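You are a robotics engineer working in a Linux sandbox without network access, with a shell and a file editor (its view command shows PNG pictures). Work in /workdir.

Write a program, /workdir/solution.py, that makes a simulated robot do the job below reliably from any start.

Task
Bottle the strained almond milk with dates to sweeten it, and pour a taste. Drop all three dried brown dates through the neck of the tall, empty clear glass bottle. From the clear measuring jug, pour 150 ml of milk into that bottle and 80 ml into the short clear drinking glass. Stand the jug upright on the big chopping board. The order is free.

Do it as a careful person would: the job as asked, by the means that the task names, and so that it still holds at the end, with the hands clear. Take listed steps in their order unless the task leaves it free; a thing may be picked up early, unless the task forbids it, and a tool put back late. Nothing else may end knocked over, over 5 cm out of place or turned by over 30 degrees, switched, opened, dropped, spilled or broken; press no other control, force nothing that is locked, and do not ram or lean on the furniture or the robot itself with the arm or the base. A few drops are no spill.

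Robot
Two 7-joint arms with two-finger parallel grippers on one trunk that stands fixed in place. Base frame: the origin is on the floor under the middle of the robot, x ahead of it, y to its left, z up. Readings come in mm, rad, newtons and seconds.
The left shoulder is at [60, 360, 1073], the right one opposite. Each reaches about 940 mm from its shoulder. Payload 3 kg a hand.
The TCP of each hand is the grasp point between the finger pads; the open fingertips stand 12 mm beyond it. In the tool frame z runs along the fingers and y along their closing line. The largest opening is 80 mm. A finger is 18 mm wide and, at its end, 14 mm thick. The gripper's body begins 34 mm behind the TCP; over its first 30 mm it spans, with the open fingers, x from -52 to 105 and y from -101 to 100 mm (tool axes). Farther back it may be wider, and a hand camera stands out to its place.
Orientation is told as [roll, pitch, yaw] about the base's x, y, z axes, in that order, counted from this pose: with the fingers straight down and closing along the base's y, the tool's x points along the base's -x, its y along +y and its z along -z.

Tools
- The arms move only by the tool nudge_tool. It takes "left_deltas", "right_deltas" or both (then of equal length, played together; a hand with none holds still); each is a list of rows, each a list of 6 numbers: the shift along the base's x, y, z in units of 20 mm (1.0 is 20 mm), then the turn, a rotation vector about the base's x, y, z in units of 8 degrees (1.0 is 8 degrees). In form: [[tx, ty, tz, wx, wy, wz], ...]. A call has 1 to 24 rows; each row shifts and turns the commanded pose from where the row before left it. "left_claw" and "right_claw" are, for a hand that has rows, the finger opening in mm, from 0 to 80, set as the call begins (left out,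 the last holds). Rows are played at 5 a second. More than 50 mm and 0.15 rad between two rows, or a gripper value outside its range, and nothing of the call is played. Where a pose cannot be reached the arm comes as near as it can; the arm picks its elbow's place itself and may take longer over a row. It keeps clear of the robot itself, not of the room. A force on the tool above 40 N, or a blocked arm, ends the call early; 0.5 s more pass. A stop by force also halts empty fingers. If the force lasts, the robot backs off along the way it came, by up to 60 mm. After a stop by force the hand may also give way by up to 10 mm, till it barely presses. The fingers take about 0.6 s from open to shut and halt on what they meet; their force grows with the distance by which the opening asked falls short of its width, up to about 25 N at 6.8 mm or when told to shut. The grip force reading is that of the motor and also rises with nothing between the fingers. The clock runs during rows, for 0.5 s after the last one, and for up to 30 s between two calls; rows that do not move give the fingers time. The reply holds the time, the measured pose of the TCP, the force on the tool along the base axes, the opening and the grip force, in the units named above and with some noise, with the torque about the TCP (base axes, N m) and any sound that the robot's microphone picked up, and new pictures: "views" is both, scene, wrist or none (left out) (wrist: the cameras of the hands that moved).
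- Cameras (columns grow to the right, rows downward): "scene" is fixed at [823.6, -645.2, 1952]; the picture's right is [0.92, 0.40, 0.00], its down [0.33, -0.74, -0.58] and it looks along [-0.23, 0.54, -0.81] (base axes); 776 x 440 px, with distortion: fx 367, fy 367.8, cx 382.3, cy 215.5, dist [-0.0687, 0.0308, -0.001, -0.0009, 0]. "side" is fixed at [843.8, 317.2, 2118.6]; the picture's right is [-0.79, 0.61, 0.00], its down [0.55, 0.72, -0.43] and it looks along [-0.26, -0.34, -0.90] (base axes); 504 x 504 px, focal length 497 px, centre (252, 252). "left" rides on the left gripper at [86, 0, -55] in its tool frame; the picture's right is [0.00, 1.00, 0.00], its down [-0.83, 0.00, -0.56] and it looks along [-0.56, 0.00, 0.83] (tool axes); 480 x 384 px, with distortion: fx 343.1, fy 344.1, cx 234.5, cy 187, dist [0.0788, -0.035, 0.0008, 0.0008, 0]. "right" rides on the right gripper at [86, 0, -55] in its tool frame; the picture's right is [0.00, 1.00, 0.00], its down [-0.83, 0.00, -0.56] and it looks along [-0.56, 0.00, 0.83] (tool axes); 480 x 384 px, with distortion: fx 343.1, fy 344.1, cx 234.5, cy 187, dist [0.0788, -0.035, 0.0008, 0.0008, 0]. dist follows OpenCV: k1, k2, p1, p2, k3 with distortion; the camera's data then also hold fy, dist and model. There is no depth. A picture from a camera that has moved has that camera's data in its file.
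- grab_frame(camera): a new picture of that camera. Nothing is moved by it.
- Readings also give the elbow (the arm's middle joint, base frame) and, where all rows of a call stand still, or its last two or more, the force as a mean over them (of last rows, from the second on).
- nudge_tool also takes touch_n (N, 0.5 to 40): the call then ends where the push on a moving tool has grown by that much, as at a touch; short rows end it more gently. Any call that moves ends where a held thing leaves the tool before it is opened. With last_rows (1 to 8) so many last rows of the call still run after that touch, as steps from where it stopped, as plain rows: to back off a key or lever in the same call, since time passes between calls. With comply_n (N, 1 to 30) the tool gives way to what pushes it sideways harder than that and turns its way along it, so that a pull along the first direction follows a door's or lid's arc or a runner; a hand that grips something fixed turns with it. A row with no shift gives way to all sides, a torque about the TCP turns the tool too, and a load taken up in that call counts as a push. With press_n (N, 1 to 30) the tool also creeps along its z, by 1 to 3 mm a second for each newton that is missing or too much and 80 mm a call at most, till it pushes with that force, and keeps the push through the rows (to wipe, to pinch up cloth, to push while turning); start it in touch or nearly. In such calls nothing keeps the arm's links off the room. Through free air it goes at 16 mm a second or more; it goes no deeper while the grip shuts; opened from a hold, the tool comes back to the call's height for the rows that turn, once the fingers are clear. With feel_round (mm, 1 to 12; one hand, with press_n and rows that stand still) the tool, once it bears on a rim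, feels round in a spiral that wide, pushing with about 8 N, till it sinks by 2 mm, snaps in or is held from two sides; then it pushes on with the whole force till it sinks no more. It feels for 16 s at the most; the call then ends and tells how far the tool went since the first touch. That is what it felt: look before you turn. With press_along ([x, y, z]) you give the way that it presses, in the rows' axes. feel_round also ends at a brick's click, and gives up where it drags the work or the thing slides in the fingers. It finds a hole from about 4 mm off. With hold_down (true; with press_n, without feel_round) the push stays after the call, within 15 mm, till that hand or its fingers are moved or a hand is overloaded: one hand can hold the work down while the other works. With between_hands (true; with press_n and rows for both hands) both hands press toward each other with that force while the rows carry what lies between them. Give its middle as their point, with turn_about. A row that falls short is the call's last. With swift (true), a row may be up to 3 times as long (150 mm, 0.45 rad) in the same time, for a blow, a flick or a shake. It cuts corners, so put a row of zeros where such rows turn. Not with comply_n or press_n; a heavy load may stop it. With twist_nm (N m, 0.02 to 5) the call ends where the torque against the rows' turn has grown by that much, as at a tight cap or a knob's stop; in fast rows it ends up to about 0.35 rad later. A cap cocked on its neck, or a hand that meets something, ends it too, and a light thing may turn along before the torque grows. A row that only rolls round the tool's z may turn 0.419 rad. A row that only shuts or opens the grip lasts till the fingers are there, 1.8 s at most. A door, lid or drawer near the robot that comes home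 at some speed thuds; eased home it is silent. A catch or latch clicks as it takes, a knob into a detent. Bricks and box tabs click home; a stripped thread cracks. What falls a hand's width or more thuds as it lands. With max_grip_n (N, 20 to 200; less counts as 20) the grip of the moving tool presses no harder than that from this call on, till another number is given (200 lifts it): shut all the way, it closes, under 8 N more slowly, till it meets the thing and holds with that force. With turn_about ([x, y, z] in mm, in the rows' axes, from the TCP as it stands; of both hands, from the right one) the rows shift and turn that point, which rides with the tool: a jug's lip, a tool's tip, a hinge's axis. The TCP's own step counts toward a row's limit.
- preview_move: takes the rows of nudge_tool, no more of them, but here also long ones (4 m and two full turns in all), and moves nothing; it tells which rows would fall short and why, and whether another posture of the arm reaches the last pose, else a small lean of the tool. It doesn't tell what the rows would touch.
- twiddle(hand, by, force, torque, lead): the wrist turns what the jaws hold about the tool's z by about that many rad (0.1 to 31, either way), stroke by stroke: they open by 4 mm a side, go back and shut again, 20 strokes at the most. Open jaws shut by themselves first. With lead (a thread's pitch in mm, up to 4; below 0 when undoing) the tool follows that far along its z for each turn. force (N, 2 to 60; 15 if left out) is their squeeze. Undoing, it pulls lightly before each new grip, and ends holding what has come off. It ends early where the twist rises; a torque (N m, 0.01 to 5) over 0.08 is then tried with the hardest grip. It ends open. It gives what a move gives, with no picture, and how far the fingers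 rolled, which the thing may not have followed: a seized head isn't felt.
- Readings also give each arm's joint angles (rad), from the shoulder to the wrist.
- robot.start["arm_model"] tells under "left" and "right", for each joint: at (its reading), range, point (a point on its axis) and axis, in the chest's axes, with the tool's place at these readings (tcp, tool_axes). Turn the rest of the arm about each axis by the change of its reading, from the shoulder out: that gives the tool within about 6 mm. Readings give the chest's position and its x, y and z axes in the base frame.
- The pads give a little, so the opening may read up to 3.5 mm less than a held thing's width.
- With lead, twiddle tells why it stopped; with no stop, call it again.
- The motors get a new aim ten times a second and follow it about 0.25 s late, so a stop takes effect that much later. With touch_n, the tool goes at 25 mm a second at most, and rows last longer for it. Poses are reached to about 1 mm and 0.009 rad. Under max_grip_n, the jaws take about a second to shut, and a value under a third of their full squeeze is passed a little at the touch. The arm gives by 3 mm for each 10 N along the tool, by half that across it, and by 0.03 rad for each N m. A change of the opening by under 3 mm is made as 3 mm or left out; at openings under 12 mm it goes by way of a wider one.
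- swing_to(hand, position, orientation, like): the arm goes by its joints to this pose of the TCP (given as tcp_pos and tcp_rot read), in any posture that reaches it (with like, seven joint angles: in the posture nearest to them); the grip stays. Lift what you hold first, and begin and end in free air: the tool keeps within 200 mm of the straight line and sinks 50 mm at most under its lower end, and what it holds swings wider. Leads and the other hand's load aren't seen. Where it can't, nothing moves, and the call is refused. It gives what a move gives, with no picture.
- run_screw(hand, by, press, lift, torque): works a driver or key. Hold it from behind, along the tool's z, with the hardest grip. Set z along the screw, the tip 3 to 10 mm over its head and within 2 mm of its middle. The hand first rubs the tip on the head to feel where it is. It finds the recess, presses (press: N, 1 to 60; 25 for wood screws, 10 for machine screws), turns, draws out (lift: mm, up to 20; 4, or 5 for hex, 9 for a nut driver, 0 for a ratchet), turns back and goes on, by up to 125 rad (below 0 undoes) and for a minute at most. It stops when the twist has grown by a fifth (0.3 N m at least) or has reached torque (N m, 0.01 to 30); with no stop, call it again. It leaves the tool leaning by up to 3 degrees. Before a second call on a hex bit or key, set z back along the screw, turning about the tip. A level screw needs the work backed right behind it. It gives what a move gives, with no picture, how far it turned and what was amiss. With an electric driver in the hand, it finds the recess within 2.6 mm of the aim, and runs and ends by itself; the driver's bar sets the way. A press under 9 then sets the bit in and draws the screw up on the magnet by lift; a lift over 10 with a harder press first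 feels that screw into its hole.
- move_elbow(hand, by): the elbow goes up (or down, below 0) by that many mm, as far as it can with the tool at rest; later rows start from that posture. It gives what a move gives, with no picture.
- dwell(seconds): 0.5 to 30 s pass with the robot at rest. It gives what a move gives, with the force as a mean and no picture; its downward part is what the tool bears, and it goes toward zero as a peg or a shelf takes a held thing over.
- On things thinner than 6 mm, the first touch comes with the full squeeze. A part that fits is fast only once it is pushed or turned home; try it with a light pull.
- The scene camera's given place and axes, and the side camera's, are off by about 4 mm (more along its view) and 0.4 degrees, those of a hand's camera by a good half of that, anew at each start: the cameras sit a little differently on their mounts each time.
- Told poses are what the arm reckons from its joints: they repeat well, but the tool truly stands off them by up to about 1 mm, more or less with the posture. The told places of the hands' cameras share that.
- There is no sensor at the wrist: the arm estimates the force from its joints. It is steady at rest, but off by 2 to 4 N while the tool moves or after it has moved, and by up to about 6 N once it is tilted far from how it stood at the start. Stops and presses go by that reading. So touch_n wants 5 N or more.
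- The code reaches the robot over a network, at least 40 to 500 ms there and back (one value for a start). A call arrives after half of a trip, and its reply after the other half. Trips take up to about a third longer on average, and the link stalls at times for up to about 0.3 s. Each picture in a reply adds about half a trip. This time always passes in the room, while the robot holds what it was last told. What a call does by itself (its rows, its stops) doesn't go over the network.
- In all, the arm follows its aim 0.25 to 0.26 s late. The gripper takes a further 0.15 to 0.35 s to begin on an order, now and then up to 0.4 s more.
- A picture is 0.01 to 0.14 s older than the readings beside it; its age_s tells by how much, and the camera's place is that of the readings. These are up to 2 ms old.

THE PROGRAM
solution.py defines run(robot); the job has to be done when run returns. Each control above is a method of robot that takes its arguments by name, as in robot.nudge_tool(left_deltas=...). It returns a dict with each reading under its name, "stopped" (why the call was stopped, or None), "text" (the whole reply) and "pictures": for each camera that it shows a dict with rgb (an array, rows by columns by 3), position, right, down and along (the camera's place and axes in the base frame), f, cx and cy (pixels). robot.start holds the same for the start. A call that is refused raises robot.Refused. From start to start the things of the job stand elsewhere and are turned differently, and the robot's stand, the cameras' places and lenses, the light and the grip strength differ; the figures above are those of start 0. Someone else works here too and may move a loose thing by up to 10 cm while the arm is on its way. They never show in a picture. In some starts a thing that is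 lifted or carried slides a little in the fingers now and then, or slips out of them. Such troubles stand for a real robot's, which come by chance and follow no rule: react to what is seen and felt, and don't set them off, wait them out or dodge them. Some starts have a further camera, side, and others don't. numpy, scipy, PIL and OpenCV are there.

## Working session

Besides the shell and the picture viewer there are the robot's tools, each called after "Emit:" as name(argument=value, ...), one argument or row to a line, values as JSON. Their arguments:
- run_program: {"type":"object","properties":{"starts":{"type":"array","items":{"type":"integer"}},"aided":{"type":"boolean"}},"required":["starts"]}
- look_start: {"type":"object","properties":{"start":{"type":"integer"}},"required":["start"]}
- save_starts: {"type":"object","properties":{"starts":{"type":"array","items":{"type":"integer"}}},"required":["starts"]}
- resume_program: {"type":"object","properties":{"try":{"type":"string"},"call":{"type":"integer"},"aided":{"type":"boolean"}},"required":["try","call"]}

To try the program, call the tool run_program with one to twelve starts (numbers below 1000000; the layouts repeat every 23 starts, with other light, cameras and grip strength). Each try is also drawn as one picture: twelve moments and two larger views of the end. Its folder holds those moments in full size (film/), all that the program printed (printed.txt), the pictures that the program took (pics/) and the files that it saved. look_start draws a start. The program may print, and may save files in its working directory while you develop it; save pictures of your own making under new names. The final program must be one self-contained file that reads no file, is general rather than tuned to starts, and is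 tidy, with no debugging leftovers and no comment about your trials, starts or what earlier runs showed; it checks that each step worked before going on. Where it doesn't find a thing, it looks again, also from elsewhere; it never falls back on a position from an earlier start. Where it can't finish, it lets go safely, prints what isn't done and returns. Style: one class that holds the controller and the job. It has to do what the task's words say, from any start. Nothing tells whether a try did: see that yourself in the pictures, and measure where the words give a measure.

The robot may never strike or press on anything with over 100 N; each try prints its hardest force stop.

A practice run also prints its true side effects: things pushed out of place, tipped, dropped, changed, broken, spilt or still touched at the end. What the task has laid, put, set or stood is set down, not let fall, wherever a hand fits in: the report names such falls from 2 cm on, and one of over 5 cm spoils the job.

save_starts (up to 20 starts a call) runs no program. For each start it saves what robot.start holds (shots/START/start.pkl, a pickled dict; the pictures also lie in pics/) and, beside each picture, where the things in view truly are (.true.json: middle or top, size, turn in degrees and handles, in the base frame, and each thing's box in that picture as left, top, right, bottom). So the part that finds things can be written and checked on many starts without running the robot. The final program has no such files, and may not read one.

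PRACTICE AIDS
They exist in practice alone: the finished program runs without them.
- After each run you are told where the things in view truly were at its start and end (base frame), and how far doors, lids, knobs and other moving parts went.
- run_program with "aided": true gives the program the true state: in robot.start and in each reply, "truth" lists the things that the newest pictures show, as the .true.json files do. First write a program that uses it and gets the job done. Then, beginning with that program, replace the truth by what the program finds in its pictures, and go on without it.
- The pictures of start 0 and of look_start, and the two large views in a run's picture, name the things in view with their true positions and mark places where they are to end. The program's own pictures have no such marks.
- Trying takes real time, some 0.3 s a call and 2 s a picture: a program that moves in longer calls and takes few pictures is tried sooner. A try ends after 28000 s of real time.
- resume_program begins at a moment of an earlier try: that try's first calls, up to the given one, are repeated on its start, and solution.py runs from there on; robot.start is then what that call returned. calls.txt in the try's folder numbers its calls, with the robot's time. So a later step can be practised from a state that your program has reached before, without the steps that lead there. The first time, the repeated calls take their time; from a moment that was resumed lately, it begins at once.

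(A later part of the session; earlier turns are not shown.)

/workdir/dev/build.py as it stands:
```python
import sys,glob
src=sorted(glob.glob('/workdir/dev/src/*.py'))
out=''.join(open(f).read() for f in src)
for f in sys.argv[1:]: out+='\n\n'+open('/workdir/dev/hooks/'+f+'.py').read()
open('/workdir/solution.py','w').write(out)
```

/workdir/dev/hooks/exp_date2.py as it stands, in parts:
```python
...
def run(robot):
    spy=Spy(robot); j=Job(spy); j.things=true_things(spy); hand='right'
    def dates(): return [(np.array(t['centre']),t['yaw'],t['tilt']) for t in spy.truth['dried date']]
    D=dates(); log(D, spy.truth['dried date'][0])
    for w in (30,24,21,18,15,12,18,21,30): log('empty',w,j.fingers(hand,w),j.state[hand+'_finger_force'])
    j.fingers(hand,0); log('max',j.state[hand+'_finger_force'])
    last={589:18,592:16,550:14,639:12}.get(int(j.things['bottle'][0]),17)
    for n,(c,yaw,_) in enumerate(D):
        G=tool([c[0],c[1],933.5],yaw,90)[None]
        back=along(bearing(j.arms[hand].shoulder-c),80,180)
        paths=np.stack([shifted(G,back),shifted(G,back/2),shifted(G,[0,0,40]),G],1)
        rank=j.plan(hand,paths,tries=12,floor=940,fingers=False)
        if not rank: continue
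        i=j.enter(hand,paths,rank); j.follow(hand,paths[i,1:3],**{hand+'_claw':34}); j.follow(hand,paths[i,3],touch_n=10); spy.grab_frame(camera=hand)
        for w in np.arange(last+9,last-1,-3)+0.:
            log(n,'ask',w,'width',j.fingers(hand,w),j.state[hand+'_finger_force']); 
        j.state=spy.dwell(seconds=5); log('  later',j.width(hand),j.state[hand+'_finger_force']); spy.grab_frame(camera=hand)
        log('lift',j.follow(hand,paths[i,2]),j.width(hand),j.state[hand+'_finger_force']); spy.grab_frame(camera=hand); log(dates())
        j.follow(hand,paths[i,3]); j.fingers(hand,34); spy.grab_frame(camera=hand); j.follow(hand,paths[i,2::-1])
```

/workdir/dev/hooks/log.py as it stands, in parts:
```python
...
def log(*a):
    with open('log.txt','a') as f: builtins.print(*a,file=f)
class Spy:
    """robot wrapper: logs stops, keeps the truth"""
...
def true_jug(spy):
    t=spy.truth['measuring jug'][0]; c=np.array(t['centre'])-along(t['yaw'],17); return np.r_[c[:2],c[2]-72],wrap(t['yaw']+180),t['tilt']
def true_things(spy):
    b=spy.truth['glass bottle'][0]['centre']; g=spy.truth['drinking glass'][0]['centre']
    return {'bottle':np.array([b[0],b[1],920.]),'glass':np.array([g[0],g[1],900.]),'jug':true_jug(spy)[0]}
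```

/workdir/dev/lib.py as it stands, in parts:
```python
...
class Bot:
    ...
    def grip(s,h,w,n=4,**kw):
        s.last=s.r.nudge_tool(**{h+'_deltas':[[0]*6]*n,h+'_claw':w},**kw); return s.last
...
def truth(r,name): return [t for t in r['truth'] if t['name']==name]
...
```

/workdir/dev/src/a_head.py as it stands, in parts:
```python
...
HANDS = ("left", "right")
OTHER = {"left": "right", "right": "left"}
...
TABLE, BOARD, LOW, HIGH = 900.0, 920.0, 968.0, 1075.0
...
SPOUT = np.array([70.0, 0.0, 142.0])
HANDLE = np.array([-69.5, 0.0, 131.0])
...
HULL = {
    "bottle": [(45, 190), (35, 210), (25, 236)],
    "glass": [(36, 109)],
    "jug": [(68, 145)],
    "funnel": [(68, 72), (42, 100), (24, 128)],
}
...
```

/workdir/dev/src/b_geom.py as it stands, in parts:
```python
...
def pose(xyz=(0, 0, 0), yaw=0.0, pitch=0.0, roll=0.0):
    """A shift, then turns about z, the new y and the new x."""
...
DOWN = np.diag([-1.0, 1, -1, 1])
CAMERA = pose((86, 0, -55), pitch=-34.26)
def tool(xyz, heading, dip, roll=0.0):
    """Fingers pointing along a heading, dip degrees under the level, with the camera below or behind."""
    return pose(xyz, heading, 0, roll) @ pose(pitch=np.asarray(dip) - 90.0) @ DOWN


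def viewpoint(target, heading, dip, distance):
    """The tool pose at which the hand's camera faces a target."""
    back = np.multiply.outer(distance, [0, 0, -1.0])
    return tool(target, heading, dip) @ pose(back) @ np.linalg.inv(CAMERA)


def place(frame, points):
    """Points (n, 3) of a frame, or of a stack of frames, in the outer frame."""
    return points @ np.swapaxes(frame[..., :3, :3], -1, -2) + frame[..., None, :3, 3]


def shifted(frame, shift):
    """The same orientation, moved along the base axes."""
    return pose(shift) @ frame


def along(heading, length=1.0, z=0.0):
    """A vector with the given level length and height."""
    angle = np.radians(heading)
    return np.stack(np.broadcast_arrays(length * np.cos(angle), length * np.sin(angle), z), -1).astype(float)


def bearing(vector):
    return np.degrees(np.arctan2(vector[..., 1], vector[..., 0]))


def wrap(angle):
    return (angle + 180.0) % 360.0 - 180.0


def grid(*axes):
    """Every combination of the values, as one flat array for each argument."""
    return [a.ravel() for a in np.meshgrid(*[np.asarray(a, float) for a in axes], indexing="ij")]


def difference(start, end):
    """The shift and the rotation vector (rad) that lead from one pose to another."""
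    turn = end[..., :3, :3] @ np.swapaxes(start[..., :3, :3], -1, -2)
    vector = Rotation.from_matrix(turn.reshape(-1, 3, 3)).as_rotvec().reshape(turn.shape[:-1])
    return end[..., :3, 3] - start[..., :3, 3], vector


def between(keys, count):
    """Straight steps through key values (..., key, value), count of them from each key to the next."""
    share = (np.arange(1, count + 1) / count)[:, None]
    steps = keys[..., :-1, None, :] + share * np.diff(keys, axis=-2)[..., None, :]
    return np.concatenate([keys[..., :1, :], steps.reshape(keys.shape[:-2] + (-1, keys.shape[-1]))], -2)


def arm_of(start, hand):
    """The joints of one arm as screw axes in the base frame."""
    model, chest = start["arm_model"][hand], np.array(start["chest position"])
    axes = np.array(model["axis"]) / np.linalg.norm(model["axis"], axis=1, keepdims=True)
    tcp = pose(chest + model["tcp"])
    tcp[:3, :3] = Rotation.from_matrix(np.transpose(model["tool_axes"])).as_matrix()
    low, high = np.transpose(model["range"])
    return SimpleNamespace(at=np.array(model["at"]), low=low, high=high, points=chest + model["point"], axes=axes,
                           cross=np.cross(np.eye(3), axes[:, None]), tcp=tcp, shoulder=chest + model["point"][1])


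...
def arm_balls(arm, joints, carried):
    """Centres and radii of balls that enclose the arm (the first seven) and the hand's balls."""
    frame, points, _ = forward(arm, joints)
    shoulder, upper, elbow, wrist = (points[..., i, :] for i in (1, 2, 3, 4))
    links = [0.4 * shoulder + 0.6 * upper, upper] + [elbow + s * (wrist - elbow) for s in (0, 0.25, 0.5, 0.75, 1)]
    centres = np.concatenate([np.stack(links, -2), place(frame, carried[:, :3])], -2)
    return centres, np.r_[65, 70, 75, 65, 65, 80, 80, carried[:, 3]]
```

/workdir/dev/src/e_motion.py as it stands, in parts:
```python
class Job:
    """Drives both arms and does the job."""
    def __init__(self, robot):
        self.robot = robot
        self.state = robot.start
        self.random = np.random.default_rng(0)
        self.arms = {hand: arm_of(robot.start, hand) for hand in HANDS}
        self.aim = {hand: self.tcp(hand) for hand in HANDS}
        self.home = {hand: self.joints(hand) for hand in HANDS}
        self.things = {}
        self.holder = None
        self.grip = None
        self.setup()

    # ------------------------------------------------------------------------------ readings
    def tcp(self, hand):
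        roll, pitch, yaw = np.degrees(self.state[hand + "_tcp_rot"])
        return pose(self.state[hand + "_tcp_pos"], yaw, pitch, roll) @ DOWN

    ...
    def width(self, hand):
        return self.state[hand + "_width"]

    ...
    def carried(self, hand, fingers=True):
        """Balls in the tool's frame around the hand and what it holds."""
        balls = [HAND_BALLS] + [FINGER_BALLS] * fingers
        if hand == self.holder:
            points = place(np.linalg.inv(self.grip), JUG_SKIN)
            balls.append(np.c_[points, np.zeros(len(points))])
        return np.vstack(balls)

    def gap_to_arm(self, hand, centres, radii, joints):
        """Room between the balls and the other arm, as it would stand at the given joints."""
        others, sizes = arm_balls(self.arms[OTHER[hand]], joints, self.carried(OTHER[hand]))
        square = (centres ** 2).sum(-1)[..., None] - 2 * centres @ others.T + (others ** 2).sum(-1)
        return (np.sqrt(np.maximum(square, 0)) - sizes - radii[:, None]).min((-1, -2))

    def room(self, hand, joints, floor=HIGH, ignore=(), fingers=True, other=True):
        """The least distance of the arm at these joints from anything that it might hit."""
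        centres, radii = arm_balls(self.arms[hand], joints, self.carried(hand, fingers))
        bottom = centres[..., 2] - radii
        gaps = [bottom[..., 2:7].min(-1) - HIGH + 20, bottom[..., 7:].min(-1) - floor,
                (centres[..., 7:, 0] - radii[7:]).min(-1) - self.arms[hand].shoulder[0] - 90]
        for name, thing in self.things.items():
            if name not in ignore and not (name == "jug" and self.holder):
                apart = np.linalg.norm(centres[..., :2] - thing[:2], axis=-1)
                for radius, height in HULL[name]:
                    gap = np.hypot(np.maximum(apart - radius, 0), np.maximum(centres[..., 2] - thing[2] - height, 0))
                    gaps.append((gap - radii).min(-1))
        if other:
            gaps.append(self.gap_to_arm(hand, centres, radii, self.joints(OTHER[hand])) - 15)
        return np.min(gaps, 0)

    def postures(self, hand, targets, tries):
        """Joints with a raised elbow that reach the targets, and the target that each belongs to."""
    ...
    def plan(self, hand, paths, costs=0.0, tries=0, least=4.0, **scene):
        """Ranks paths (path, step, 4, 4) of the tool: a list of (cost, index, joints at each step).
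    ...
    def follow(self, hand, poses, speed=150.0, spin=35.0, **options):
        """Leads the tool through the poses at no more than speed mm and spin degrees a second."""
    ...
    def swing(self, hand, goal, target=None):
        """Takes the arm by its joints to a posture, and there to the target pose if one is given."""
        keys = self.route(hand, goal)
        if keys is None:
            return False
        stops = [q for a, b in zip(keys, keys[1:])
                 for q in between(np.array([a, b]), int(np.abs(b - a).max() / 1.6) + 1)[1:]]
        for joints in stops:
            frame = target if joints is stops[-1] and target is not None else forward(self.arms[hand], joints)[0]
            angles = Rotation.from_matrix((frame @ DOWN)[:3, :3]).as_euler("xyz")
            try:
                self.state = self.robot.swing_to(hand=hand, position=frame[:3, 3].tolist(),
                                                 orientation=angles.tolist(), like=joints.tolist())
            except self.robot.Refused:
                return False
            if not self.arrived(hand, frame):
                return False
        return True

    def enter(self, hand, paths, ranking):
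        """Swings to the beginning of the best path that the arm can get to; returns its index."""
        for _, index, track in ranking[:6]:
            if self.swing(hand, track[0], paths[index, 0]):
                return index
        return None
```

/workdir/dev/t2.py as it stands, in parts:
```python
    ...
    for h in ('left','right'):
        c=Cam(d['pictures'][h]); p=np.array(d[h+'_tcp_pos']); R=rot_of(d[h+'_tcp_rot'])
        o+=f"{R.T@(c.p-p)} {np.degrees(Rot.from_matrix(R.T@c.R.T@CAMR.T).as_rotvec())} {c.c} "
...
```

View /workdir/dev/v.png

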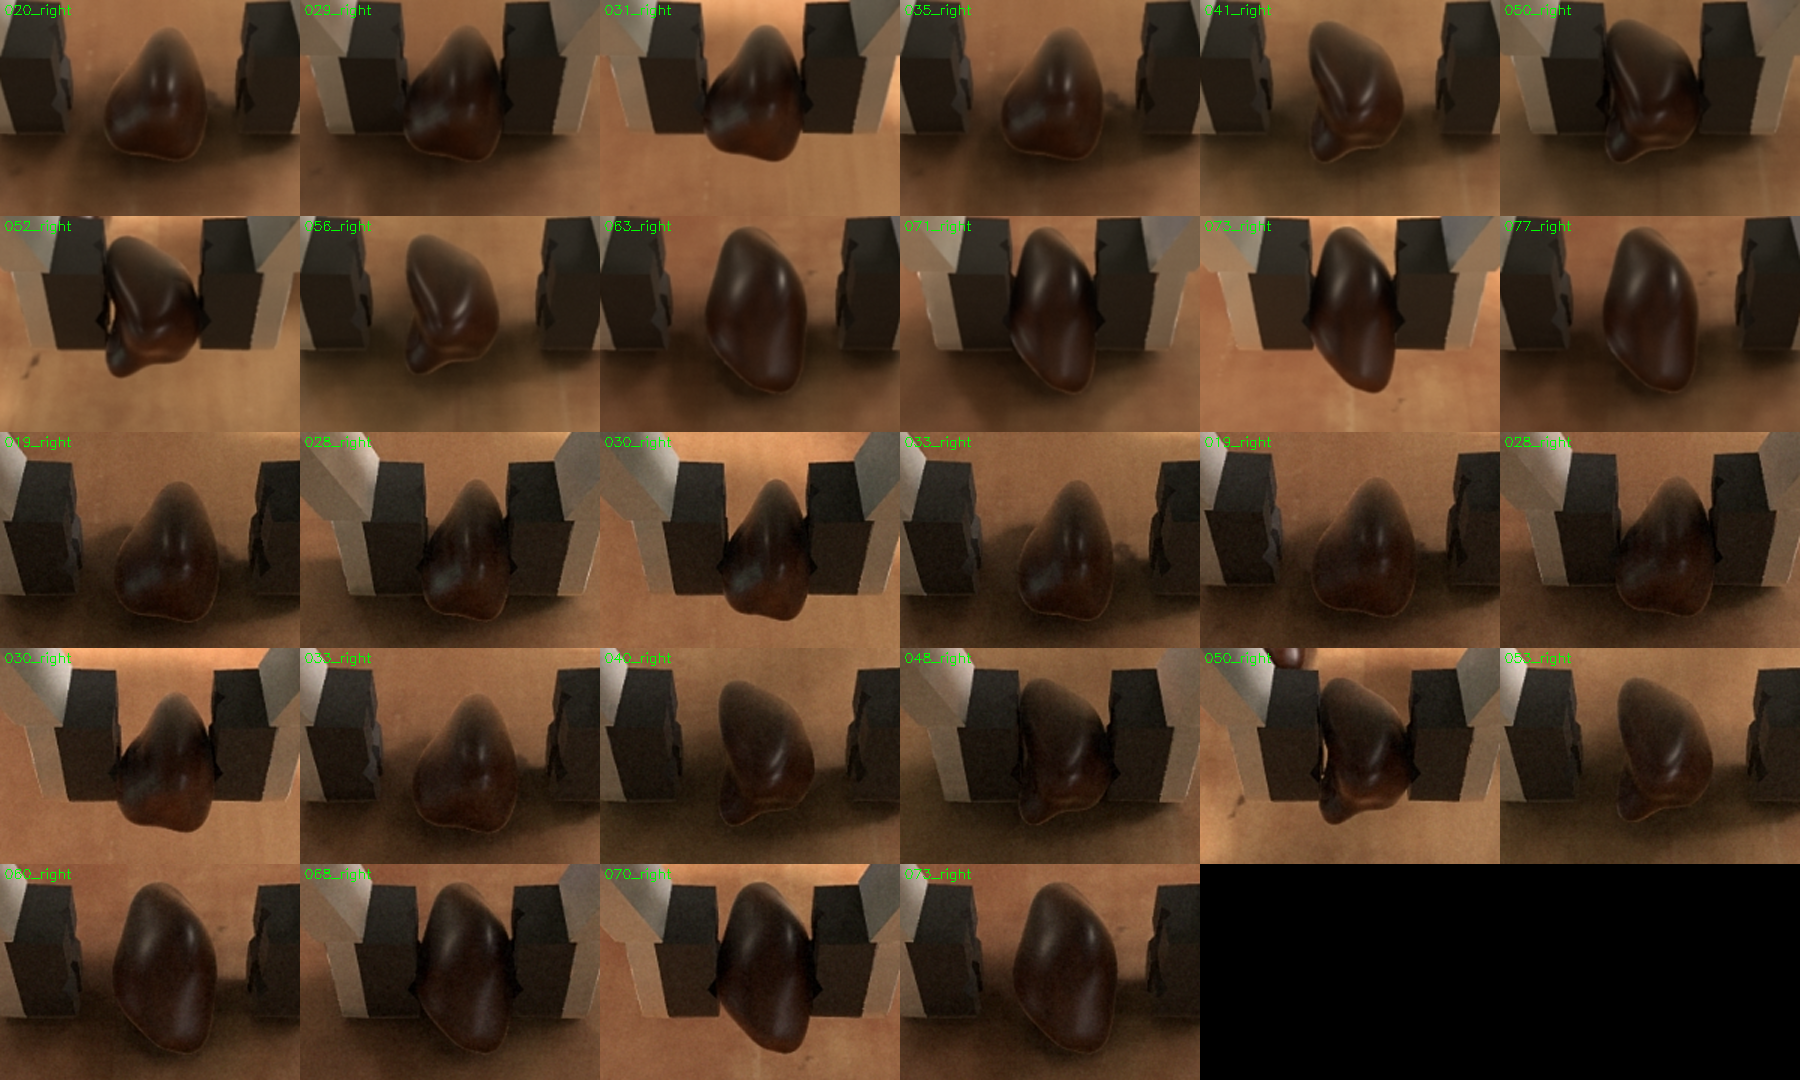

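```bash
cd /workdir; df -h . | tail -1
python3 - <<'E'
import re
p='/workdir/dev/src/e_motion.py'; s=open(p).read()
s=s.replace("bottom[..., 2:7].min(-1) - HIGH + 20,","bottom[..., 2:7].min(-1) - max(floor, LOW + 50),")
s=s.replace("""        self.things = {}
        self.holder = None
        self.grip = None
        self.setup()
""","""        self.mount = {hand: np.zeros(3) for hand in HANDS}
        self.things = {}
        self.jug_heading = 0.0
        self.free_board = None
        self.dates = []
        self.holder = None
        self.grip = None
        self.onset = None
        self.dropped = 0
        self.poured = {}
        self.stood = False
""")
s=s.replace("""            angles = Rotation.from_matrix((frame @ DOWN)[:3, :3]).as_euler("xyz")
""","""            angles = angles_of(frame @ DOWN)
""")
open(p,'w').write(s)
p='/workdir/dev/src/b_geom.py'; s=open(p).read()
s=s.replace('''def between(keys''','''def angles_of(frame):
    """Roll, pitch and yaw (rad) of a pose."""
    yaw = np.arctan2(frame[1, 0], frame[0, 0])
    rest = pose(yaw=-np.degrees(yaw)) @ frame
    return np.array([np.arctan2(-rest[1, 2], rest[1, 1]), np.arctan2(-rest[2, 0], rest[0, 0]), yaw])


def between(keys''')
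s=s.replace('''def arm_of(''','''def jug_poses(keys):
    """Jug poses from rows of: the spout's x, y and z, the heading and the tilt."""
    return pose(keys[..., :3], keys[..., 3], keys[..., 4]) @ pose(-SPOUT)


JUG_SKIN = np.vstack([along(np.arange(0, 360, 30), 48 + z / 12, z) for z in (0, 48, 96, 144)]
                     + [SPOUT, (-101, 0, 30), (-101, 0, 85)])


def arm_of(''')
open(p,'w').write(s)
E
cat > dev/src/f_look.py <<'E'

    # ------------------------------------------------------------------------------ looking

    def photo(self, hand):
        return view_of(self.robot.grab_frame(camera=hand)["pictures"][hand], self.mount[hand])

    def retire(self, hand):
        """Takes an empty hand up and out of the other's way."""
        arm = self.arms[hand]
        side = np.sign(arm.shoulder[1])
        rest = tool((400, 380 * side, 1330), 0, 90)[None, None]
        if np.linalg.norm(self.tcp(hand)[:3, 3] - rest[0, 0, :3, 3]) > 10:
            self.rise(hand)
            self.enter(hand, rest, self.plan(hand, rest, tries=20))

    def rise(self, hand):
        """Lifts a hand that is down among the things, as straight up as the arm allows."""
        lack = HIGH + 45 - self.aim[hand][2, 3]
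        if lack > 15 or self.room(hand, self.joints(hand)) < 5:
            inward, extra = grid([0, 30, 60, 100], [0, 40, 90])
            toward = bearing(self.arms[hand].shoulder - self.aim[hand][:3, 3])
            ends = shifted(self.aim[hand], along(toward, inward, max(lack, 10) + extra))
            for _, index, track in self.plan(hand, ends[:, None], inward / 100 + extra / 100, least=-50)[:1]:
                self.follow(hand, ends[index], speed=80)

    def hidden(self, eyes, target, name):
        """Whether some other tall thing stands between each of the eyes and the target."""
        points = target + np.linspace(0, 1, 30)[:, None, None] * (eyes - target)
        blocked = np.zeros(len(eyes), bool)
        for other, thing in self.things.items():
            if other != name and not (other == "jug" and self.holder):
                apart = np.linalg.norm(points[..., :2] - thing[:2], axis=-1)
                for radius, height in HULL[other]:
                    blocked |= ((apart < radius + 30) & (points[..., 2] < thing[2] + height + 15)).any(0)
        return blocked

    def look_at(self, hand, target, dips, distances, name=None, headings=None, costs=0.0, busy=None):
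        """Faces a point with a hand's camera and takes a picture; None where the arm can't.

        busy holds the postures that the other arm is about to pass through.
        """
        headings = np.arange(0, 360, 15) if headings is None else headings
        heading, dip, distance = grid(headings, dips, distances)
        paths = viewpoint(target, heading, dip, distance)[:, None]
        foot = self.things.get(name, np.asarray(target, float))
        cost = (np.repeat(np.broadcast_to(costs, len(headings)), len(dips) * len(distances))
                + np.abs(dip - dips[0]) / 25 + np.abs(distance - distances[0]) / 120
                + 3 * self.hidden((paths[:, 0] @ CAMERA)[:, :3, 3], foot, name))
        self.rise(hand)
        ranking = self.plan(hand, paths, cost, tries=4, least=15)
        if busy is not None:
            ranking = [entry for entry in ranking[:120] if self.gap_along(hand, entry[2][0], busy) > 20]
        if self.enter(hand, paths, ranking) is None:
            return None
        if self.width(hand) < 75:
            self.fingers(hand, 80)
        return self.photo(hand)

    def gap_along(self, hand, joints, busy):
        """Room between this arm at the joints and the other arm at all of its busy postures."""
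        centres, radii = arm_balls(self.arms[OTHER[hand]], busy, self.carried(OTHER[hand]))
        return self.gap_to_arm(OTHER[hand], centres, radii, joints).min()

    def nearest_hands(self, point):
        """The empty hands, the one with the nearer shoulder first."""
        return sorted((hand for hand in HANDS if hand != self.holder),
                      key=lambda hand: np.linalg.norm(self.arms[hand].shoulder - point))
E
cat > dev/src/g_dates.py <<'E'

    # ------------------------------------------------------------------------------ the dates

    def date_paths(self, hand, date, grips):
        """Ways down to a date (x, y, z, heading), for grips given as rows of turn, dip and roll."""
        grasp = tool(date[:3], date[3] + grips[:, 0], grips[:, 1], grips[:, 2])
        corners = np.array([(x, y, 12.0) for x in (-9, 9) for y in (-27, 27)])
        sunk = date[2] - DATE_MIDDLE + 1.5 - place(grasp, corners)[..., 2].min(1)
        grasp = grasp @ pose(np.multiply.outer(sunk / grasp[:, 2, 2], [0, 0, 1.0]))
        close = grasp @ pose((0, 0, -45))
        top = shifted(close, along(bearing(self.arms[hand].shoulder - date[:3]), 45, 0))
        top[:, 2, 3] = HIGH + 45
        return np.stack([top, shifted(close, (top - close)[:, :3, 3] / 2), close, grasp], 1)

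    def pick_date(self, date):
        """Takes a date with a light grip. Returns the hand and the date's pose in the tool's frame."""
        grips = np.transpose(grid([0, 180, -25, 25, 155, 205], [60, 75, 90, 105, 120], [-12, -6, 0, 6, 12]))
        costs = np.abs(wrap(2 * grips[:, 0])) / 25 + np.abs(grips[:, 1] - 90) / 20 + np.abs(grips[:, 2]) / 7
        for hand in self.nearest_hands(date[:3]):
            self.rise(hand)
            paths = self.date_paths(hand, date, grips)
            ranking = self.plan(hand, paths, costs, tries=4, floor=date[2], fingers=False, other=False)
            if ranking and self.gap_along(OTHER[hand], self.joints(OTHER[hand]), ranking[0][2]) < 30:
                self.retire(OTHER[hand])
            index = self.enter(hand, paths, ranking)
            if index is not None:
                break
        else:
            return None
        path = paths[index]
        for steps in (slice(1, 3), slice(2, 4)):
            seen = self.find_date_near(self.photo(hand), date)
            if seen is None or np.linalg.norm(seen[:2] - date[:2]) > 15 or abs(seen[3] - date[3]) > 25:
                return None
            date, path = seen, self.date_paths(hand, seen, grips[[index]])[0]
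            touch = {"touch_n": 10} if steps.stop == 4 else {}
            if not self.follow(hand, path[steps], **{hand + "_claw": 34}, **touch):
                self.follow(hand, self.aim[hand] @ pose((0, 0, -45)))
                return None
        for opening in (16.5, 13.5):
            self.fingers(hand, opening)
            if self.holds_date(hand):
                held = np.linalg.inv(self.aim[hand]) @ pose(date[:3], date[3] + grips[index, 0])
                if self.follow(hand, path[2::-1], speed=80) and self.holds_date(hand):
                    return hand, held
                break
        if not self.holds_date(hand):
            self.fingers(hand, 34)
        return None

    def holds_date(self, hand):
        return self.state[hand + "_finger_force"] > 1.2 and self.width(hand) > 12

    def drop_paths(self, held):
        """Ways that stand a held date on end with its tip in the bottle's mouth, and their costs."""
        heading, dip = grid(np.arange(0, 360, 20), [15, 25, 35, 45, 135, 145, 155, 165, 175])
        ends = tool((0, 0, 0), heading, dip)
        middle, axis = (ends @ held)[:, :3, 3], (ends @ held)[:, :3, 0]
        slant = np.degrees(np.arccos(np.minimum(np.abs(axis[:, 2]), 1)))
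        ends[:, :2, 3] = self.things["bottle"][:2] - (middle - 7 * axis * np.sign(axis[:, 2:]))[:, :2]
        corners = np.array([(x, 0, z) for x in (-9.0, 9.0) for z in (-20, 12)])
        ends[:, 2, 3] = self.mouth("bottle")[2] + 4 - place(ends, corners)[..., 2].min(1)
        return np.stack([shifted(ends, (0, 0, 45)), ends], 1)[slant < 27], slant[slant < 27] / 12

    def drop_date(self, hand, held):
        """Lets the held date fall into the bottle while the other hand watches."""
        for _ in range(4):
            paths, costs = self.drop_paths(held)
            ranking = self.plan(hand, paths, costs, tries=4, fingers=False, other=False, least=2)
            if not ranking:
                return False
            bottle = self.things["bottle"]
            view = self.look_at(OTHER[hand], bottle + (0, 0, 130), (42, 32, 52), (330, 380), "bottle",
                                busy=ranking[0][2])
            if not self.confirm("bottle", view):
                continue
            index = self.enter(hand, paths, ranking)
            if not self.holds_date(hand):
                return False
            before = self.photo(OTHER[hand])
            if index is None or not self.confirm("bottle", before):
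                continue
            path = shifted(paths[index], self.things["bottle"] - bottle)
            inside = self.follow(hand, path, touch_n=8)
            if inside:
                self.fingers(hand, 34)
            self.follow(hand, path[0])
            if inside:
                return self.date_arrived(before, self.photo(OTHER[hand]))
        return False

    def bottle_dates(self):
        for _ in range(10):
            if self.dropped == DATES:
                break
            self.update_dates()
            if not self.dates:
                break
            self.dates.append(self.dates.pop(0))
            picked = self.pick_date(self.dates[-1])
            if picked and self.drop_date(*picked):
                self.dropped += 1
E
cat > dev/src/h_jug.py <<'E'

    # ------------------------------------------------------------------------------ taking the jug

    def mouth(self, name):
        return self.things[name] + (0, 0, HULL[name][-1][1])

    def standing_jug(self):
        return pose(self.things["jug"], self.jug_heading)

    def approach(self, hand, grasp):
        """Ways from over the jug down to the grasps: a high pose, a close one and the grasp."""
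        close = grasp @ pose((0, 0, -45))
        top = shifted(close, along(bearing(self.arms[hand].shoulder - close[..., :3, 3]), 15, 60))
        return np.stack([top, close, grasp], -3)

    def take_jug(self, hands):
        """Gets the jug by its handle into one of the hands, turning it first where the handle is out of reach."""
        grips = tool(HANDLE, 0, [75, 80, 70])
        for _ in range(10):
            for hand in hands:
                self.rise(hand)
                paths = self.approach(hand, self.standing_jug() @ grips)
                lifted = shifted(paths[:, 2:], along(bearing(self.arms[hand].shoulder - self.things["jug"]), 20, 110))
                ranking = self.plan(hand, np.concatenate([paths, lifted], 1), [0, 0.5, 0.3], tries=16,
                                    floor=LOW, ignore=["jug"], other=False)
                if ranking:
                    break
            else:
                self.turn_jug(self.nearest_hands(self.things["jug"])[0])
                continue
            if self.gap_along(OTHER[hand], self.joints(OTHER[hand]), ranking[0][2]) < 30:
                self.retire(OTHER[hand])
            index = self.enter(hand, paths, ranking)
            if index is not None and self.grasp_jug(hand, grips[index], 56, (18, 26)) and self.lift_jug():
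                return True
        return False

    def grasp_jug(self, hand, grip, opening, widths):
        """From the high pose, looks at the jug once more, goes down and shuts the fingers on it."""
        if self.width(hand) < 75:
            self.fingers(hand, 80)
        if not self.confirm("jug", self.photo(hand)):
            return False
        path = self.approach(hand, self.standing_jug() @ grip)
        if self.follow(hand, path[1], **{hand + "_claw": opening}) and self.follow(hand, path[2], touch_n=12):
            if widths[0] < self.fingers(hand, 0) < widths[1]:
                self.holder, self.grip = hand, grip
                return True
        self.let_go(hand, opening)
        return False

    def let_go(self, hand, opening):
        """Opens the fingers, draws the hand back from the jug and sees where that stands now."""
        self.fingers(hand, opening)
        self.holder = None
        self.follow(hand, self.approach(hand, self.aim[hand])[1::-1], speed=60)
        self.fingers(hand, 80)
        self.confirm("jug", self.photo(hand))

    def lift_jug(self):
        """Raises the jug clear of the low things; where it slips out, the hand lets go."""
        hand = self.holder
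        inward = bearing(self.arms[hand].shoulder - self.things["jug"])
        lifted = shifted(self.aim[hand], [(0, 0, 30), along(inward, 15, LOW + 25 - self.things["jug"][2])])
        if self.follow(hand, lifted[0], speed=25) and self.follow(hand, lifted[1], speed=50) and self.holds_jug():
            return True
        if self.holds_jug():
            self.follow(hand, self.standing_jug() @ self.grip, touch_n=8)
        self.let_go(hand, 56)
        return False

    def holds_jug(self):
        return self.holder is not None and self.width(self.holder) > 16

    def turn_jug(self, hand):
        """Pinches the jug's wall and turns the jug just off the table, so that its handle comes nearer."""
        jug, shoulder = self.things["jug"], self.arms[hand].shoulder
        inward = bearing(shoulder - jug)
        draw = self.random
        count = 1200
        side = draw.choice([-1, 1], count)
        grips = (pose(yaw=draw.choice([-1, 1], count) * draw.uniform(30, 140, count))
                 @ tool(PINCH, 90 * side, draw.uniform(58, 122, count), WALL_SLOPE * side))
        shift = along(inward + draw.uniform(-40, 40, count), draw.choice([0, 0, 40, 80], count), 0)
        turn = wrap(inward + 180 + draw.uniform(-100, 100, count) - self.jug_heading)
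        share = np.linspace(0, 1, 7)
        moves = pose(jug + (0, 0, 6) + share[:, None] * shift[:, None], self.jug_heading + share * turn[:, None])
        wrist = (moves[:, -1] @ tool(HANDLE, 0, 75) @ pose((0, 0, -210)))[:, :3, 3]
        costs = (np.maximum(np.linalg.norm(wrist - shoulder, axis=1) - 715, 0) / 12 + np.abs(turn) / 150
                 + np.linalg.norm(shift, axis=1) / 50 + 6 * (1 + grips[:, 2, 2]))
        skin = place(moves, JUG_SKIN)
        for name, thing in self.things.items():
            if name != "jug":
                gap = np.linalg.norm(skin[..., :2] - thing[:2], axis=-1).min(2) - HULL[name][0][0]
                costs += 100 * (gap[:, 1:].min(1) < np.minimum(gap[:, 0], 15))
        paths = np.concatenate([self.approach(hand, self.standing_jug() @ grips), moves @ grips[:, None]], 1)
        self.retire(OTHER[hand])
        ranking = self.plan(hand, paths, costs, tries=2, floor=LOW, ignore=["jug"])
        index = self.enter(hand, paths, [entry for entry in ranking if entry[0] < 100])
        if index is None or not self.grasp_jug(hand, grips[index], 36, (0.5, 12)):
            return
        way = self.standing_jug() @ np.linalg.inv(pose(jug, bearing(moves[index, 0, :3, 0]))) @ moves[index] @ self.grip
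        if self.follow(hand, way, speed=40, spin=20):
            self.follow(hand, shifted(way[-1], (0, 0, -6)), touch_n=10)
        standing = self.aim[hand] @ np.linalg.inv(self.grip)
        self.things["jug"], self.jug_heading = np.r_[standing[:2, 3], jug[2]], bearing(standing[:3, 0])
        self.let_go(hand, 36)

    # ------------------------------------------------------------------------------ carrying it

    def jug_key(self):
        """The held jug as: its spout's x, y and z, its heading and its tilt."""
        jug = self.aim[self.holder] @ np.linalg.inv(self.grip)
        tilt = np.degrees(np.arctan2(-jug[2, 0], jug[2, 2]))
        return np.r_[place(jug, SPOUT[None])[0], bearing(jug[:3, 1]) - 90, tilt]

    def plan_carry(self, ends, costs):
        """Ranks ways of the held jug to the first of each row of keys and on through the others.

        Returns (keys from here on, joints along them), the best first.
        """
        here, shoulder = self.jug_key(), self.arms[self.holder].shoulder
        index, winding, side = grid(range(len(ends)), [-360, 0, 360], [0, -140, 140])
        index = index.astype(int)
        turn = wrap(ends[index, 0, 3] - here[3]) + winding
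        index, turn, side = (values[np.abs(turn) < 290] for values in (index, turn, side))
        ends = ends[index]
        ends[..., 3] = (here[3] + turn)[:, None]
        up = here + np.r_[along(bearing(shoulder - here[:3]), 20), 0, 0] * (here[2] < CARRY - 30)
        up[2] = max(here[2], CARRY)
        via = (up + ends[:, 0]) / 2
        via[:, :3] += along(bearing(ends[:, 0] - up) + 90, side)
        via[:, 2], via[:, 4] = np.maximum(via[:, 2], CARRY), via[:, 4] / 2
        keys = np.concatenate([np.stack(np.broadcast_arrays(here, up, via), 1), ends], 1)
        steps = np.concatenate([keys[:, 1:2], between(keys[:, 1:4], 7)[:, 1:], between(keys[:, 3:], 2)[:, 1:]], 1)
        floor = min(LOW, place(jug_poses(keys[:, -1]), JUG_SKIN)[..., 2].min() - 10)
        ranking = self.plan(self.holder, jug_poses(steps) @ self.grip, costs[index] + np.abs(side) / 300,
                            floor=floor, other=False)
        return [(keys[i], joints) for _, i, joints in ranking]

    def reachable(self, keys):
        """Asks the robot whether it can lead the held jug through the keys."""
        poses = jug_poses(between(keys, 24 // (len(keys) - 1))) @ self.grip
        shift, turn = difference(poses[:-1], poses[1:])
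        rows = np.c_[shift / 20, np.degrees(turn) / 8].tolist()
        return "fall short" not in self.robot.preview_move(**{self.holder + "_deltas": rows})["text"]

    def carry(self, keys, speed=100.0, spin=25.0, **options):
        """Leads the held jug from where it is through the keys."""
        keys = np.vstack([self.jug_key(), keys])
        keys[0, 3] = keys[1, 3] + wrap(keys[0, 3] - keys[1, 3])
        way = [key for a, b in zip(keys, keys[1:])
               for key in between(np.array([a, b]), int(np.abs(b - a)[3:].max() / 10) + 1)[1:]]
        return self.follow(self.holder, jug_poses(np.array(way)) @ self.grip, speed, spin, **options)

    def stand_jug(self, taker=None):
        """Sets the jug on a free part of the board; with a taker, so that this hand can take its handle."""
        hand = self.holder
        self.update_board()
        spots, headings, costs = self.standing_places(hand, taker)
        ends = np.zeros((len(spots), 3, 5))
        ends[..., :3] = (spots + along(headings, SPOUT[0], SPOUT[2]))[:, None]
        ends[:, 0, 2], ends[:, 1, 2] = CARRY, LOW + 20 + SPOUT[2]
        ends[..., 3] = headings[:, None]
        for keys, joints in self.plan_carry(ends, costs)[:8]:
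            if not self.reachable(keys):
                continue
            if self.gap_along(OTHER[hand], self.joints(OTHER[hand]), joints) < 30:
                self.retire(OTHER[hand])
            if not self.carry(np.vstack([keys[1:-1], keys[-1] + (0, 0, 15, 0, 0)])):
                return False
            self.carry(keys[-1] - (0, 0, 2, 0, 0), speed=12, touch_n=7)
            standing = self.aim[hand] @ np.linalg.inv(self.grip)
            self.things["jug"], self.jug_heading = np.r_[standing[:2, 3], BOARD], keys[-1, 3]
            self.let_go(hand, 56)
            return True
        return False

    def standing_places(self, hand, taker):
        """Places and headings of the jug with its body and handle over the bare board, and their costs."""
        clear = ndimage.distance_transform_edt(self.free_board) * MAP_STEP
        cells = np.argwhere(clear > 72)
        cells = cells[self.random.integers(len(cells), size=1500)] if len(cells) else cells
        spots = np.c_[MAP_ORIGIN + MAP_STEP * cells, np.full(len(cells), BOARD)]
        headings = self.random.uniform(-180, 180, len(spots))
        costs = np.maximum(110 - clear[tuple(cells.T)], 0) / 20
        for user in {hand, taker or hand}:
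            wrist = (pose(spots, headings) @ tool(HANDLE, 0, 75) @ pose((0, 0, -210)))[:, :3, 3]
            costs += np.maximum(np.linalg.norm(wrist - self.arms[user].shoulder, axis=1) - 700, 0) / 15
        for offset in (0, -100, -170):
            apart = np.linalg.norm((spots + along(headings, offset) - self.things["bottle"])[:, :2], axis=1)
            costs += np.maximum(150 - apart, 0) / 20
        best = np.argsort(costs + self.random.uniform(0, 1.5, len(costs)))[:90]
        return spots[best], headings[best], costs[best]

    # ------------------------------------------------------------------------------ pouring

    def pour_keys(self, name, headings, last=82.0):
        """For each heading: the jug waiting by a vessel, with its spout over it, and tilted far."""
        offsets = np.array([(-60, 35, 28), (-SHORT[name], OVER, FIRST_TILT), (-SHORT[name], OVER, last)])
        keys = np.zeros((len(headings), 3, 5))
        keys[..., :3] = self.mouth(name) + along(headings[:, None], offsets[:, 0], offsets[:, 1])
        keys[..., 3], keys[..., 4] = headings[:, None], offsets[:, 2]
        keys[:, 0, 2] = np.maximum(keys[:, 0, 2], CARRY - 40)
        return keys

    def bring_jug(self, name):
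        """Brings the jug up to a vessel with the other hand watching. Returns its heading, or None."""
        watcher = OTHER[self.holder]
        headings = np.arange(0, 360, 15.0)
        plans = self.plan_carry(self.pour_keys(name, headings), np.zeros(len(headings)))
        height, dips, distances = WATCH[name]
        tried = []
        for keys, joints in plans:
            heading = keys[-1, 3]
            if heading in tried or len(tried) > 7 or not self.reachable(keys):
                continue
            tried.append(heading)
            across = np.array([-125, -110, -95, -80, -65, -50, 50, 65, 80, 95, 110, 125])
            view = self.look_at(watcher, self.things[name] + (0, 0, height), dips, distances, name,
                                heading + across, np.abs(np.abs(across) - 90) / 40, joints)
            if view is not None:
                return heading if self.confirm(name, view) and self.carry(keys[1:4]) else None
        return None
E
cat > dev/src/a2_const.py <<'E'

DATES = 3
DATE_MIDDLE = 8.0
AMOUNTS = {"bottle": 150.0, "glass": 80.0}
PINCH = np.array([57.2, 0.0, 128.0])
WALL_SLOPE = 4.6
CARRY = 1185.0
FIRST_TILT = 42.0
OVER = 14.0
SHORT = {"bottle": 6.0, "glass": 10.0}
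WATCH = {"bottle": (150, (16, 24), (370, 410)), "glass": (90, (23, 30), (340, 390))}
MAP_ORIGIN, MAP_STEP, MAP_SHAPE = np.array([240.0, -600.0]), 2.0, (450, 600)
E
mv dev/src/a_head.py dev/src/a1_head.py
cat > dev/hooks/stub.py <<'E'
def view_of(picture,mount): return picture
_photo=Job.photo
def photo(s,hand):
    import inspect
    rep=s.robot.grab_frame(camera=hand); st=inspect.stack()
    s.robot.shots.append(dict(tag='/'.join(f.function for f in st[1:4]),hand=hand,taken=rep.get('taken'),truth=dict(s.robot.truth),tcp={h:s.tcp(h) for h in HANDS},width=s.width(hand),holder=s.holder,grip=s.grip,t=s.robot.t,note=s.robot.tag))
    return view_of(rep['pictures'][hand],s.mount[hand])
Job.photo=photo
def t_dates(s): return [np.r_[t['centre'][:2],928.,t['yaw']] for t in s.robot.truth['dried date'] if np.hypot(*(np.array(t['centre'][:2])-s.things['bottle'][:2]))>45]
def confirm(s,name,view):
    if view is None: return False
    new=true_things(s.robot)[name]; d=np.linalg.norm(new-s.things[name]); s.things[name]=new
    if name=='jug': _,s.jug_heading,tilt=true_jug(s.robot); log('   jug',new,s.jug_heading,tilt)
    if d>6: log('MOVED',name,d)
    return d<=6
Job.confirm=confirm
def find_date_near(s,view,date):
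    D=t_dates(s)
    if not D: return None
    d=min(D,key=lambda d:np.linalg.norm(d[:2]-date[:2])); d[3]=date[3]+wrap(2*(d[3]-date[3]))/2
    if np.linalg.norm(d[:2]-date[:2])>4: log('MOVED date',d,date)
    return d
Job.find_date_near=find_date_near
Job.date_arrived=lambda s,a,b: (log('   dates',[t['centre'] for t in s.robot.truth['dried date']]),True)[1]
def update_dates(s): s.robot.grab_frame(camera='scene'); s.dates=t_dates(s)
Job.update_dates=update_dates
def update_board(s):
    b=s.robot.truth['big chopping board'][0]; B=np.linalg.inv(pose(b['centre'],b['yaw']))
    P=np.stack(np.meshgrid(*[MAP_ORIGIN[i]+MAP_STEP*np.arange(MAP_SHAPE[i]) for i in (0,1)],[920.],indexing='ij'),-1)[:,:,0]
    L=P@B[:3,:3].T+B[:3,3]; free=(abs(L[...,0])<220)&(abs(L[...,1])<280)
    for (x,y,r) in ((190,182,32),(145,119,46),(3,-175,45),(-63,-135,25),(-80,-215,45),(-150,-177,50)): free&=np.hypot(L[...,0]-x,L[...,1]-y)>r
    s.free_board=free
Job.update_board=update_board
def survey(s):
    s.things=true_things(s.robot); _,s.jug_heading,_=true_jug(s.robot)
    off=np.array(s.robot.truth['big chopping board'][0]['centre'][:2])
    for hand,side in (('left',1),('right',-1)):
        for x in (560,780): s.look_at(hand,(x,170*side,950),(62,52),(450,),headings=-side*np.array([-20,0,20,40,60]),costs=np.abs(np.array([-20,0,20,40,60])-(50 if x<600 else 0))/20)
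    if 'funnel' in s.robot.truth: s.things['funnel']=np.r_[s.robot.truth['funnel'][0]['centre'][:2],900.]
    else: log('no funnel truth')
Job.survey=survey
def wrapm(name):
    f=getattr(Job,name)
    def g(s,*a,**k):
        t=_time.time(); r=f(s,*a,**k)
        log(f'[{s.robot.n} t={s.robot.t}] {name}',[x for x in a if isinstance(x,str)],'->',str(r)[:40].replace('\n',' ') if not isinstance(r,(dict,SimpleNamespace)) else 'view','%.1fs'%(_time.time()-t)); return r
    setattr(Job,name,g)
for n in ('pick_date','drop_date','take_jug','grasp_jug','turn_jug','lift_jug','bring_jug','stand_jug','retire'): wrapm(n)
_arr=Job.arrived
def arrived(s,hand,target):
    r=_arr(s,hand,target)
    if not r: log('   not arrived',hand,*difference(s.tcp(hand),target),s.joints(hand))
    return r
Job.arrived=arrived
_route=Job.route
def route(s,hand,goal):
    r=_route(s,hand,goal)
    if r is None: log('   no route',hand,s.joints(hand),goal)
    return r
Job.route=route
_reach=Job.reachable
def reachable(s,keys):
    r=_reach(s,keys)
    if not r: log('   preview says no',keys[-1])
    return r
Job.reachable=reachable
_fing=Job.fingers
def fingers(s,hand,w):
    r=_fing(s,hand,w)
    if w<20: log('   fingers',hand,w,r,s.state[hand+'_finger_force'])
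    return r
Job.fingers=fingers
E
cat > dev/hooks/exp_job.py <<'E'
def run(robot):
    spy=Spy(robot); j=Job(spy)
    try:
        j.survey(); j.bottle_dates()
        hands=['left','right']; todo=['bottle','glass']; tilt=FIRST_TILT
        for k in range(3):
            if not j.take_jug(hands): return
            for name in list(todo):
                h=j.bring_jug(name)
                if h is None: continue
                w=OTHER[j.holder]; spy.tag=name+' ready'; j.photo(w); log('   q',j.joints(j.holder),j.joints(w),'true',true_jug(spy),'believed',j.jug_key())
                keys=j.pour_keys(name,np.array([h]))[0]; key=keys[1].copy()
                j.carry(key); spy.tag=name+' over'; j.photo(w)
                for t in (np.arange(56,70,3.) if len(todo)==2 else np.arange(68,77.5,3.)):
                    key[4]=t; j.carry(key,spin=6); j.state=spy.dwell(seconds=3); spy.tag=f'{name} {t}'; j.photo(w)
                log('   q',j.joints(j.holder),'true',true_jug(spy),'believed',j.jug_key())
                j.carry(keys[1]); j.state=spy.dwell(seconds=2); spy.tag=name+' done'; j.photo(w); j.carry(keys[0]); todo.remove(name); spy.tag=''
                if not j.holds_jug(): log('LOST'); return
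            hands=[OTHER[j.holder]]
            j.stand_jug(hands[0] if todo else None)
            if not todo: break
        for h in HANDS: j.retire(h)
    finally:
        pickle.dump(spy.shots,open('shots.pkl','wb'))
E
python3 dev/build.py log stub exp_job
```

```text
/dev/vda        252G  1.8G   80G   3% /
```

Emit:
run_program(
  starts=[22],
  aided=true,
)

```text
start 22: the program ran to its end; ended at 309 s after 156 calls; force stops 0; side effects: none; picture: runs/014_start22/film.png
truly, at the start (base frame, mm): dried date middle [701.0, -198.0, 928.0], turned 90.0 degrees; glass bottle middle [589.0, 28.0, 1038.0], turned 90.0 degrees; dried date middle [792.0, -198.0, 927.0], turned 91.0 degrees; dried date middle [759.0, -71.0, 928.0], turned 90.0 degrees; measuring jug middle [939.0, 235.0, 972.0], turned -96.0 degrees; drinking glass middle [610.0, 230.0, 955.0], turned -38.0 degrees; big chopping board middle [708.0, -117.0, 910.0], turned 90.0 degrees
truly, at the end (base frame, mm): dried date middle [567.0, 34.0, 938.0], turned -75.0 degrees; glass bottle middle [589.0, 28.0, 1038.0], turned 90.0 degrees; dried date middle [591.0, 53.0, 937.0], turned -172.0 degrees; dried date middle [607.0, 11.0, 939.0], turned 65.0 degrees; measuring jug middle [533.0, -160.0, 992.0], turned 176.0 degrees; drinking glass middle [610.0, 230.0, 955.0], turned -38.0 degrees; big chopping board middle [708.0, -117.0, 910.0], turned 90.0 degrees; almond jar lid middle [530.0, 640.0, 1034.0], turned 90.0 degrees; funnel middle [555.0, 368.0, 962.0], turned 90.0 degrees
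truly, parts that move: hanging ring turns from -80 (shut) to 80 (open) degrees: -0 at the start, -0 to -0 on the way, -0 at the end; kitchen scale tare button slides from 0 (shut) to 2 (open) mm: -0 at the start, -0 to -0 on the way, -0 at the end
```

```bash
cd /workdir; cat runs/014_start22/log.txt
```

```text
   fingers right 16.5 17.5 9.6
[17 t=29.2] pick_date [] -> ('right', array([[-1. ,  0. ,  0. ,  0.  26.1s
   no route right [ 0.36  0.18 -0.12  1.71  0.02  1.26 -1.34] [ 0.95  0.58  0.05  1.27 -1.36  1.99 -1.22]
   dates [[603.0, 18.0, 938.0], [792.0, -198.0, 927.0], [759.0, -71.0, 928.0]]
[27 t=46.0] drop_date ['right'] -> True 33.5s
   fingers right 16.5 17.1 3.3
[38 t=67.7] pick_date [] -> ('right', array([[-1. ,  0. ,  0. ,  0.  33.6s
   no route right [ 0.17  0.5   0.06  1.24 -0.03  1.4  -1.36] [ 0.97  0.58  0.01  1.27 -1.35  1.98 -1.22]
   dates [[604.0, 15.0, 938.0], [576.0, 31.0, 938.0], [759.0, -71.0, 928.0]]
[47 t=80.8] drop_date ['right'] -> True 25.5s
   fingers right 16.5 17.8 7.6
[56 t=99.6] pick_date [] -> ('right', array([[-1. ,  0. ,  0. ,  0.  27.9s
   no route right [ 0.39  0.53  0.    1.19  0.    1.42 -1.18] [ 1.1   0.59 -0.17  1.28 -1.27  1.93 -1.23]
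   dates [[592.0, 7.0, 938.0], [569.0, 38.0, 938.0], [607.0, 42.0, 938.0]]
[65 t=112.5] drop_date ['right'] -> True 31.2s
[66 t=116.1] retire ['right'] -> None 3.8s
   jug [940.78 251.91 900.  ] 84.0 0
   fingers left 0 4.5 43.4
[72 t=130.0] grasp_jug ['left'] -> True 13.6s
   jug [866.74 241.95 900.  ] 10.0 0
[79 t=146.0] turn_jug ['left'] -> None 66.9s
   jug [866.74 241.95 900.  ] 10.0 0
   fingers left 0 22.0 44.3
[84 t=156.0] grasp_jug ['left'] -> True 17.1s
[86 t=160.4] lift_jug [] -> True 8.4s
[86 t=160.4] take_jug [] -> True 98.7s
[94 t=177.2] bring_jug ['bottle'] -> -120.0 32.5s
   q [ 0.17  0.28  0.2   1.28 -0.28  1.55 -1.72] [-0.01  0.48  0.07  1.18  0.61  1.74 -1.92] true (array([ 665.5 ,  160.28, 1098.  ]), -120.0, 29) believed [ 619.     79.96 1191.   -120.     28.  ]
   q [ 0.53  0.28  0.26  1.32 -0.98  1.76 -1.41] true (array([ 631.5 ,  102.28, 1152.  ]), -120.0, 68) believed [ 592.    33.2 1170.  -120.    68. ]
[116 t=217.9] bring_jug ['glass'] -> None 0.1s
   [120 t=231.9] STOP nudge_tool stopped in row 8 (left hand): the force on the tool changed by as much as was asked; the commanded pose now lies on the row's line, as far along as the tool got
   not arrived left [ 0.67  1.31 -2.5 ] [-0.  0.  0.] [ 0.29  0.42  0.78  1.71 -0.61  1.08  1.4 ]
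   jug [ 539.91 -162.22  920.  ] 6.0 0
[124 t=239.7] stand_jug ['right'] -> True 47.0s
[125 t=243.2] retire ['left'] -> None 3.8s
   jug [ 539.91 -162.22  920.  ] 6.0 0
   fingers right 0 21.7 44.0
[131 t=255.8] grasp_jug ['right'] -> True 12.9s
[133 t=259.8] lift_jug [] -> True 7.8s
[133 t=259.8] take_jug [] -> True 30.9s
[133 t=259.8] bring_jug ['glass'] -> None 0.1s
   jug [ 552.98 -205.89  920.  ] -3.0 0
[140 t=274.9] stand_jug ['left'] -> True 25.3s
[141 t=277.6] retire ['right'] -> None 2.8s
   jug [ 552.98 -205.89  920.  ] -3.0 0
   fingers left 0 21.7 43.7
[146 t=287.8] grasp_jug ['left'] -> True 12.1s
[148 t=291.8] lift_jug [] -> True 8.4s
[148 t=291.8] take_jug [] -> True 26.7s
[148 t=291.8] bring_jug ['glass'] -> None 0.1s
   jug [ 549.96 -161.19  920.  ] -4.0 0
[155 t=305.9] stand_jug ['right'] -> True 27.2s
[156 t=309.1] retire ['left'] -> None 3.7s
[156 t=309.1] retire ['right'] -> None 0.0s
```

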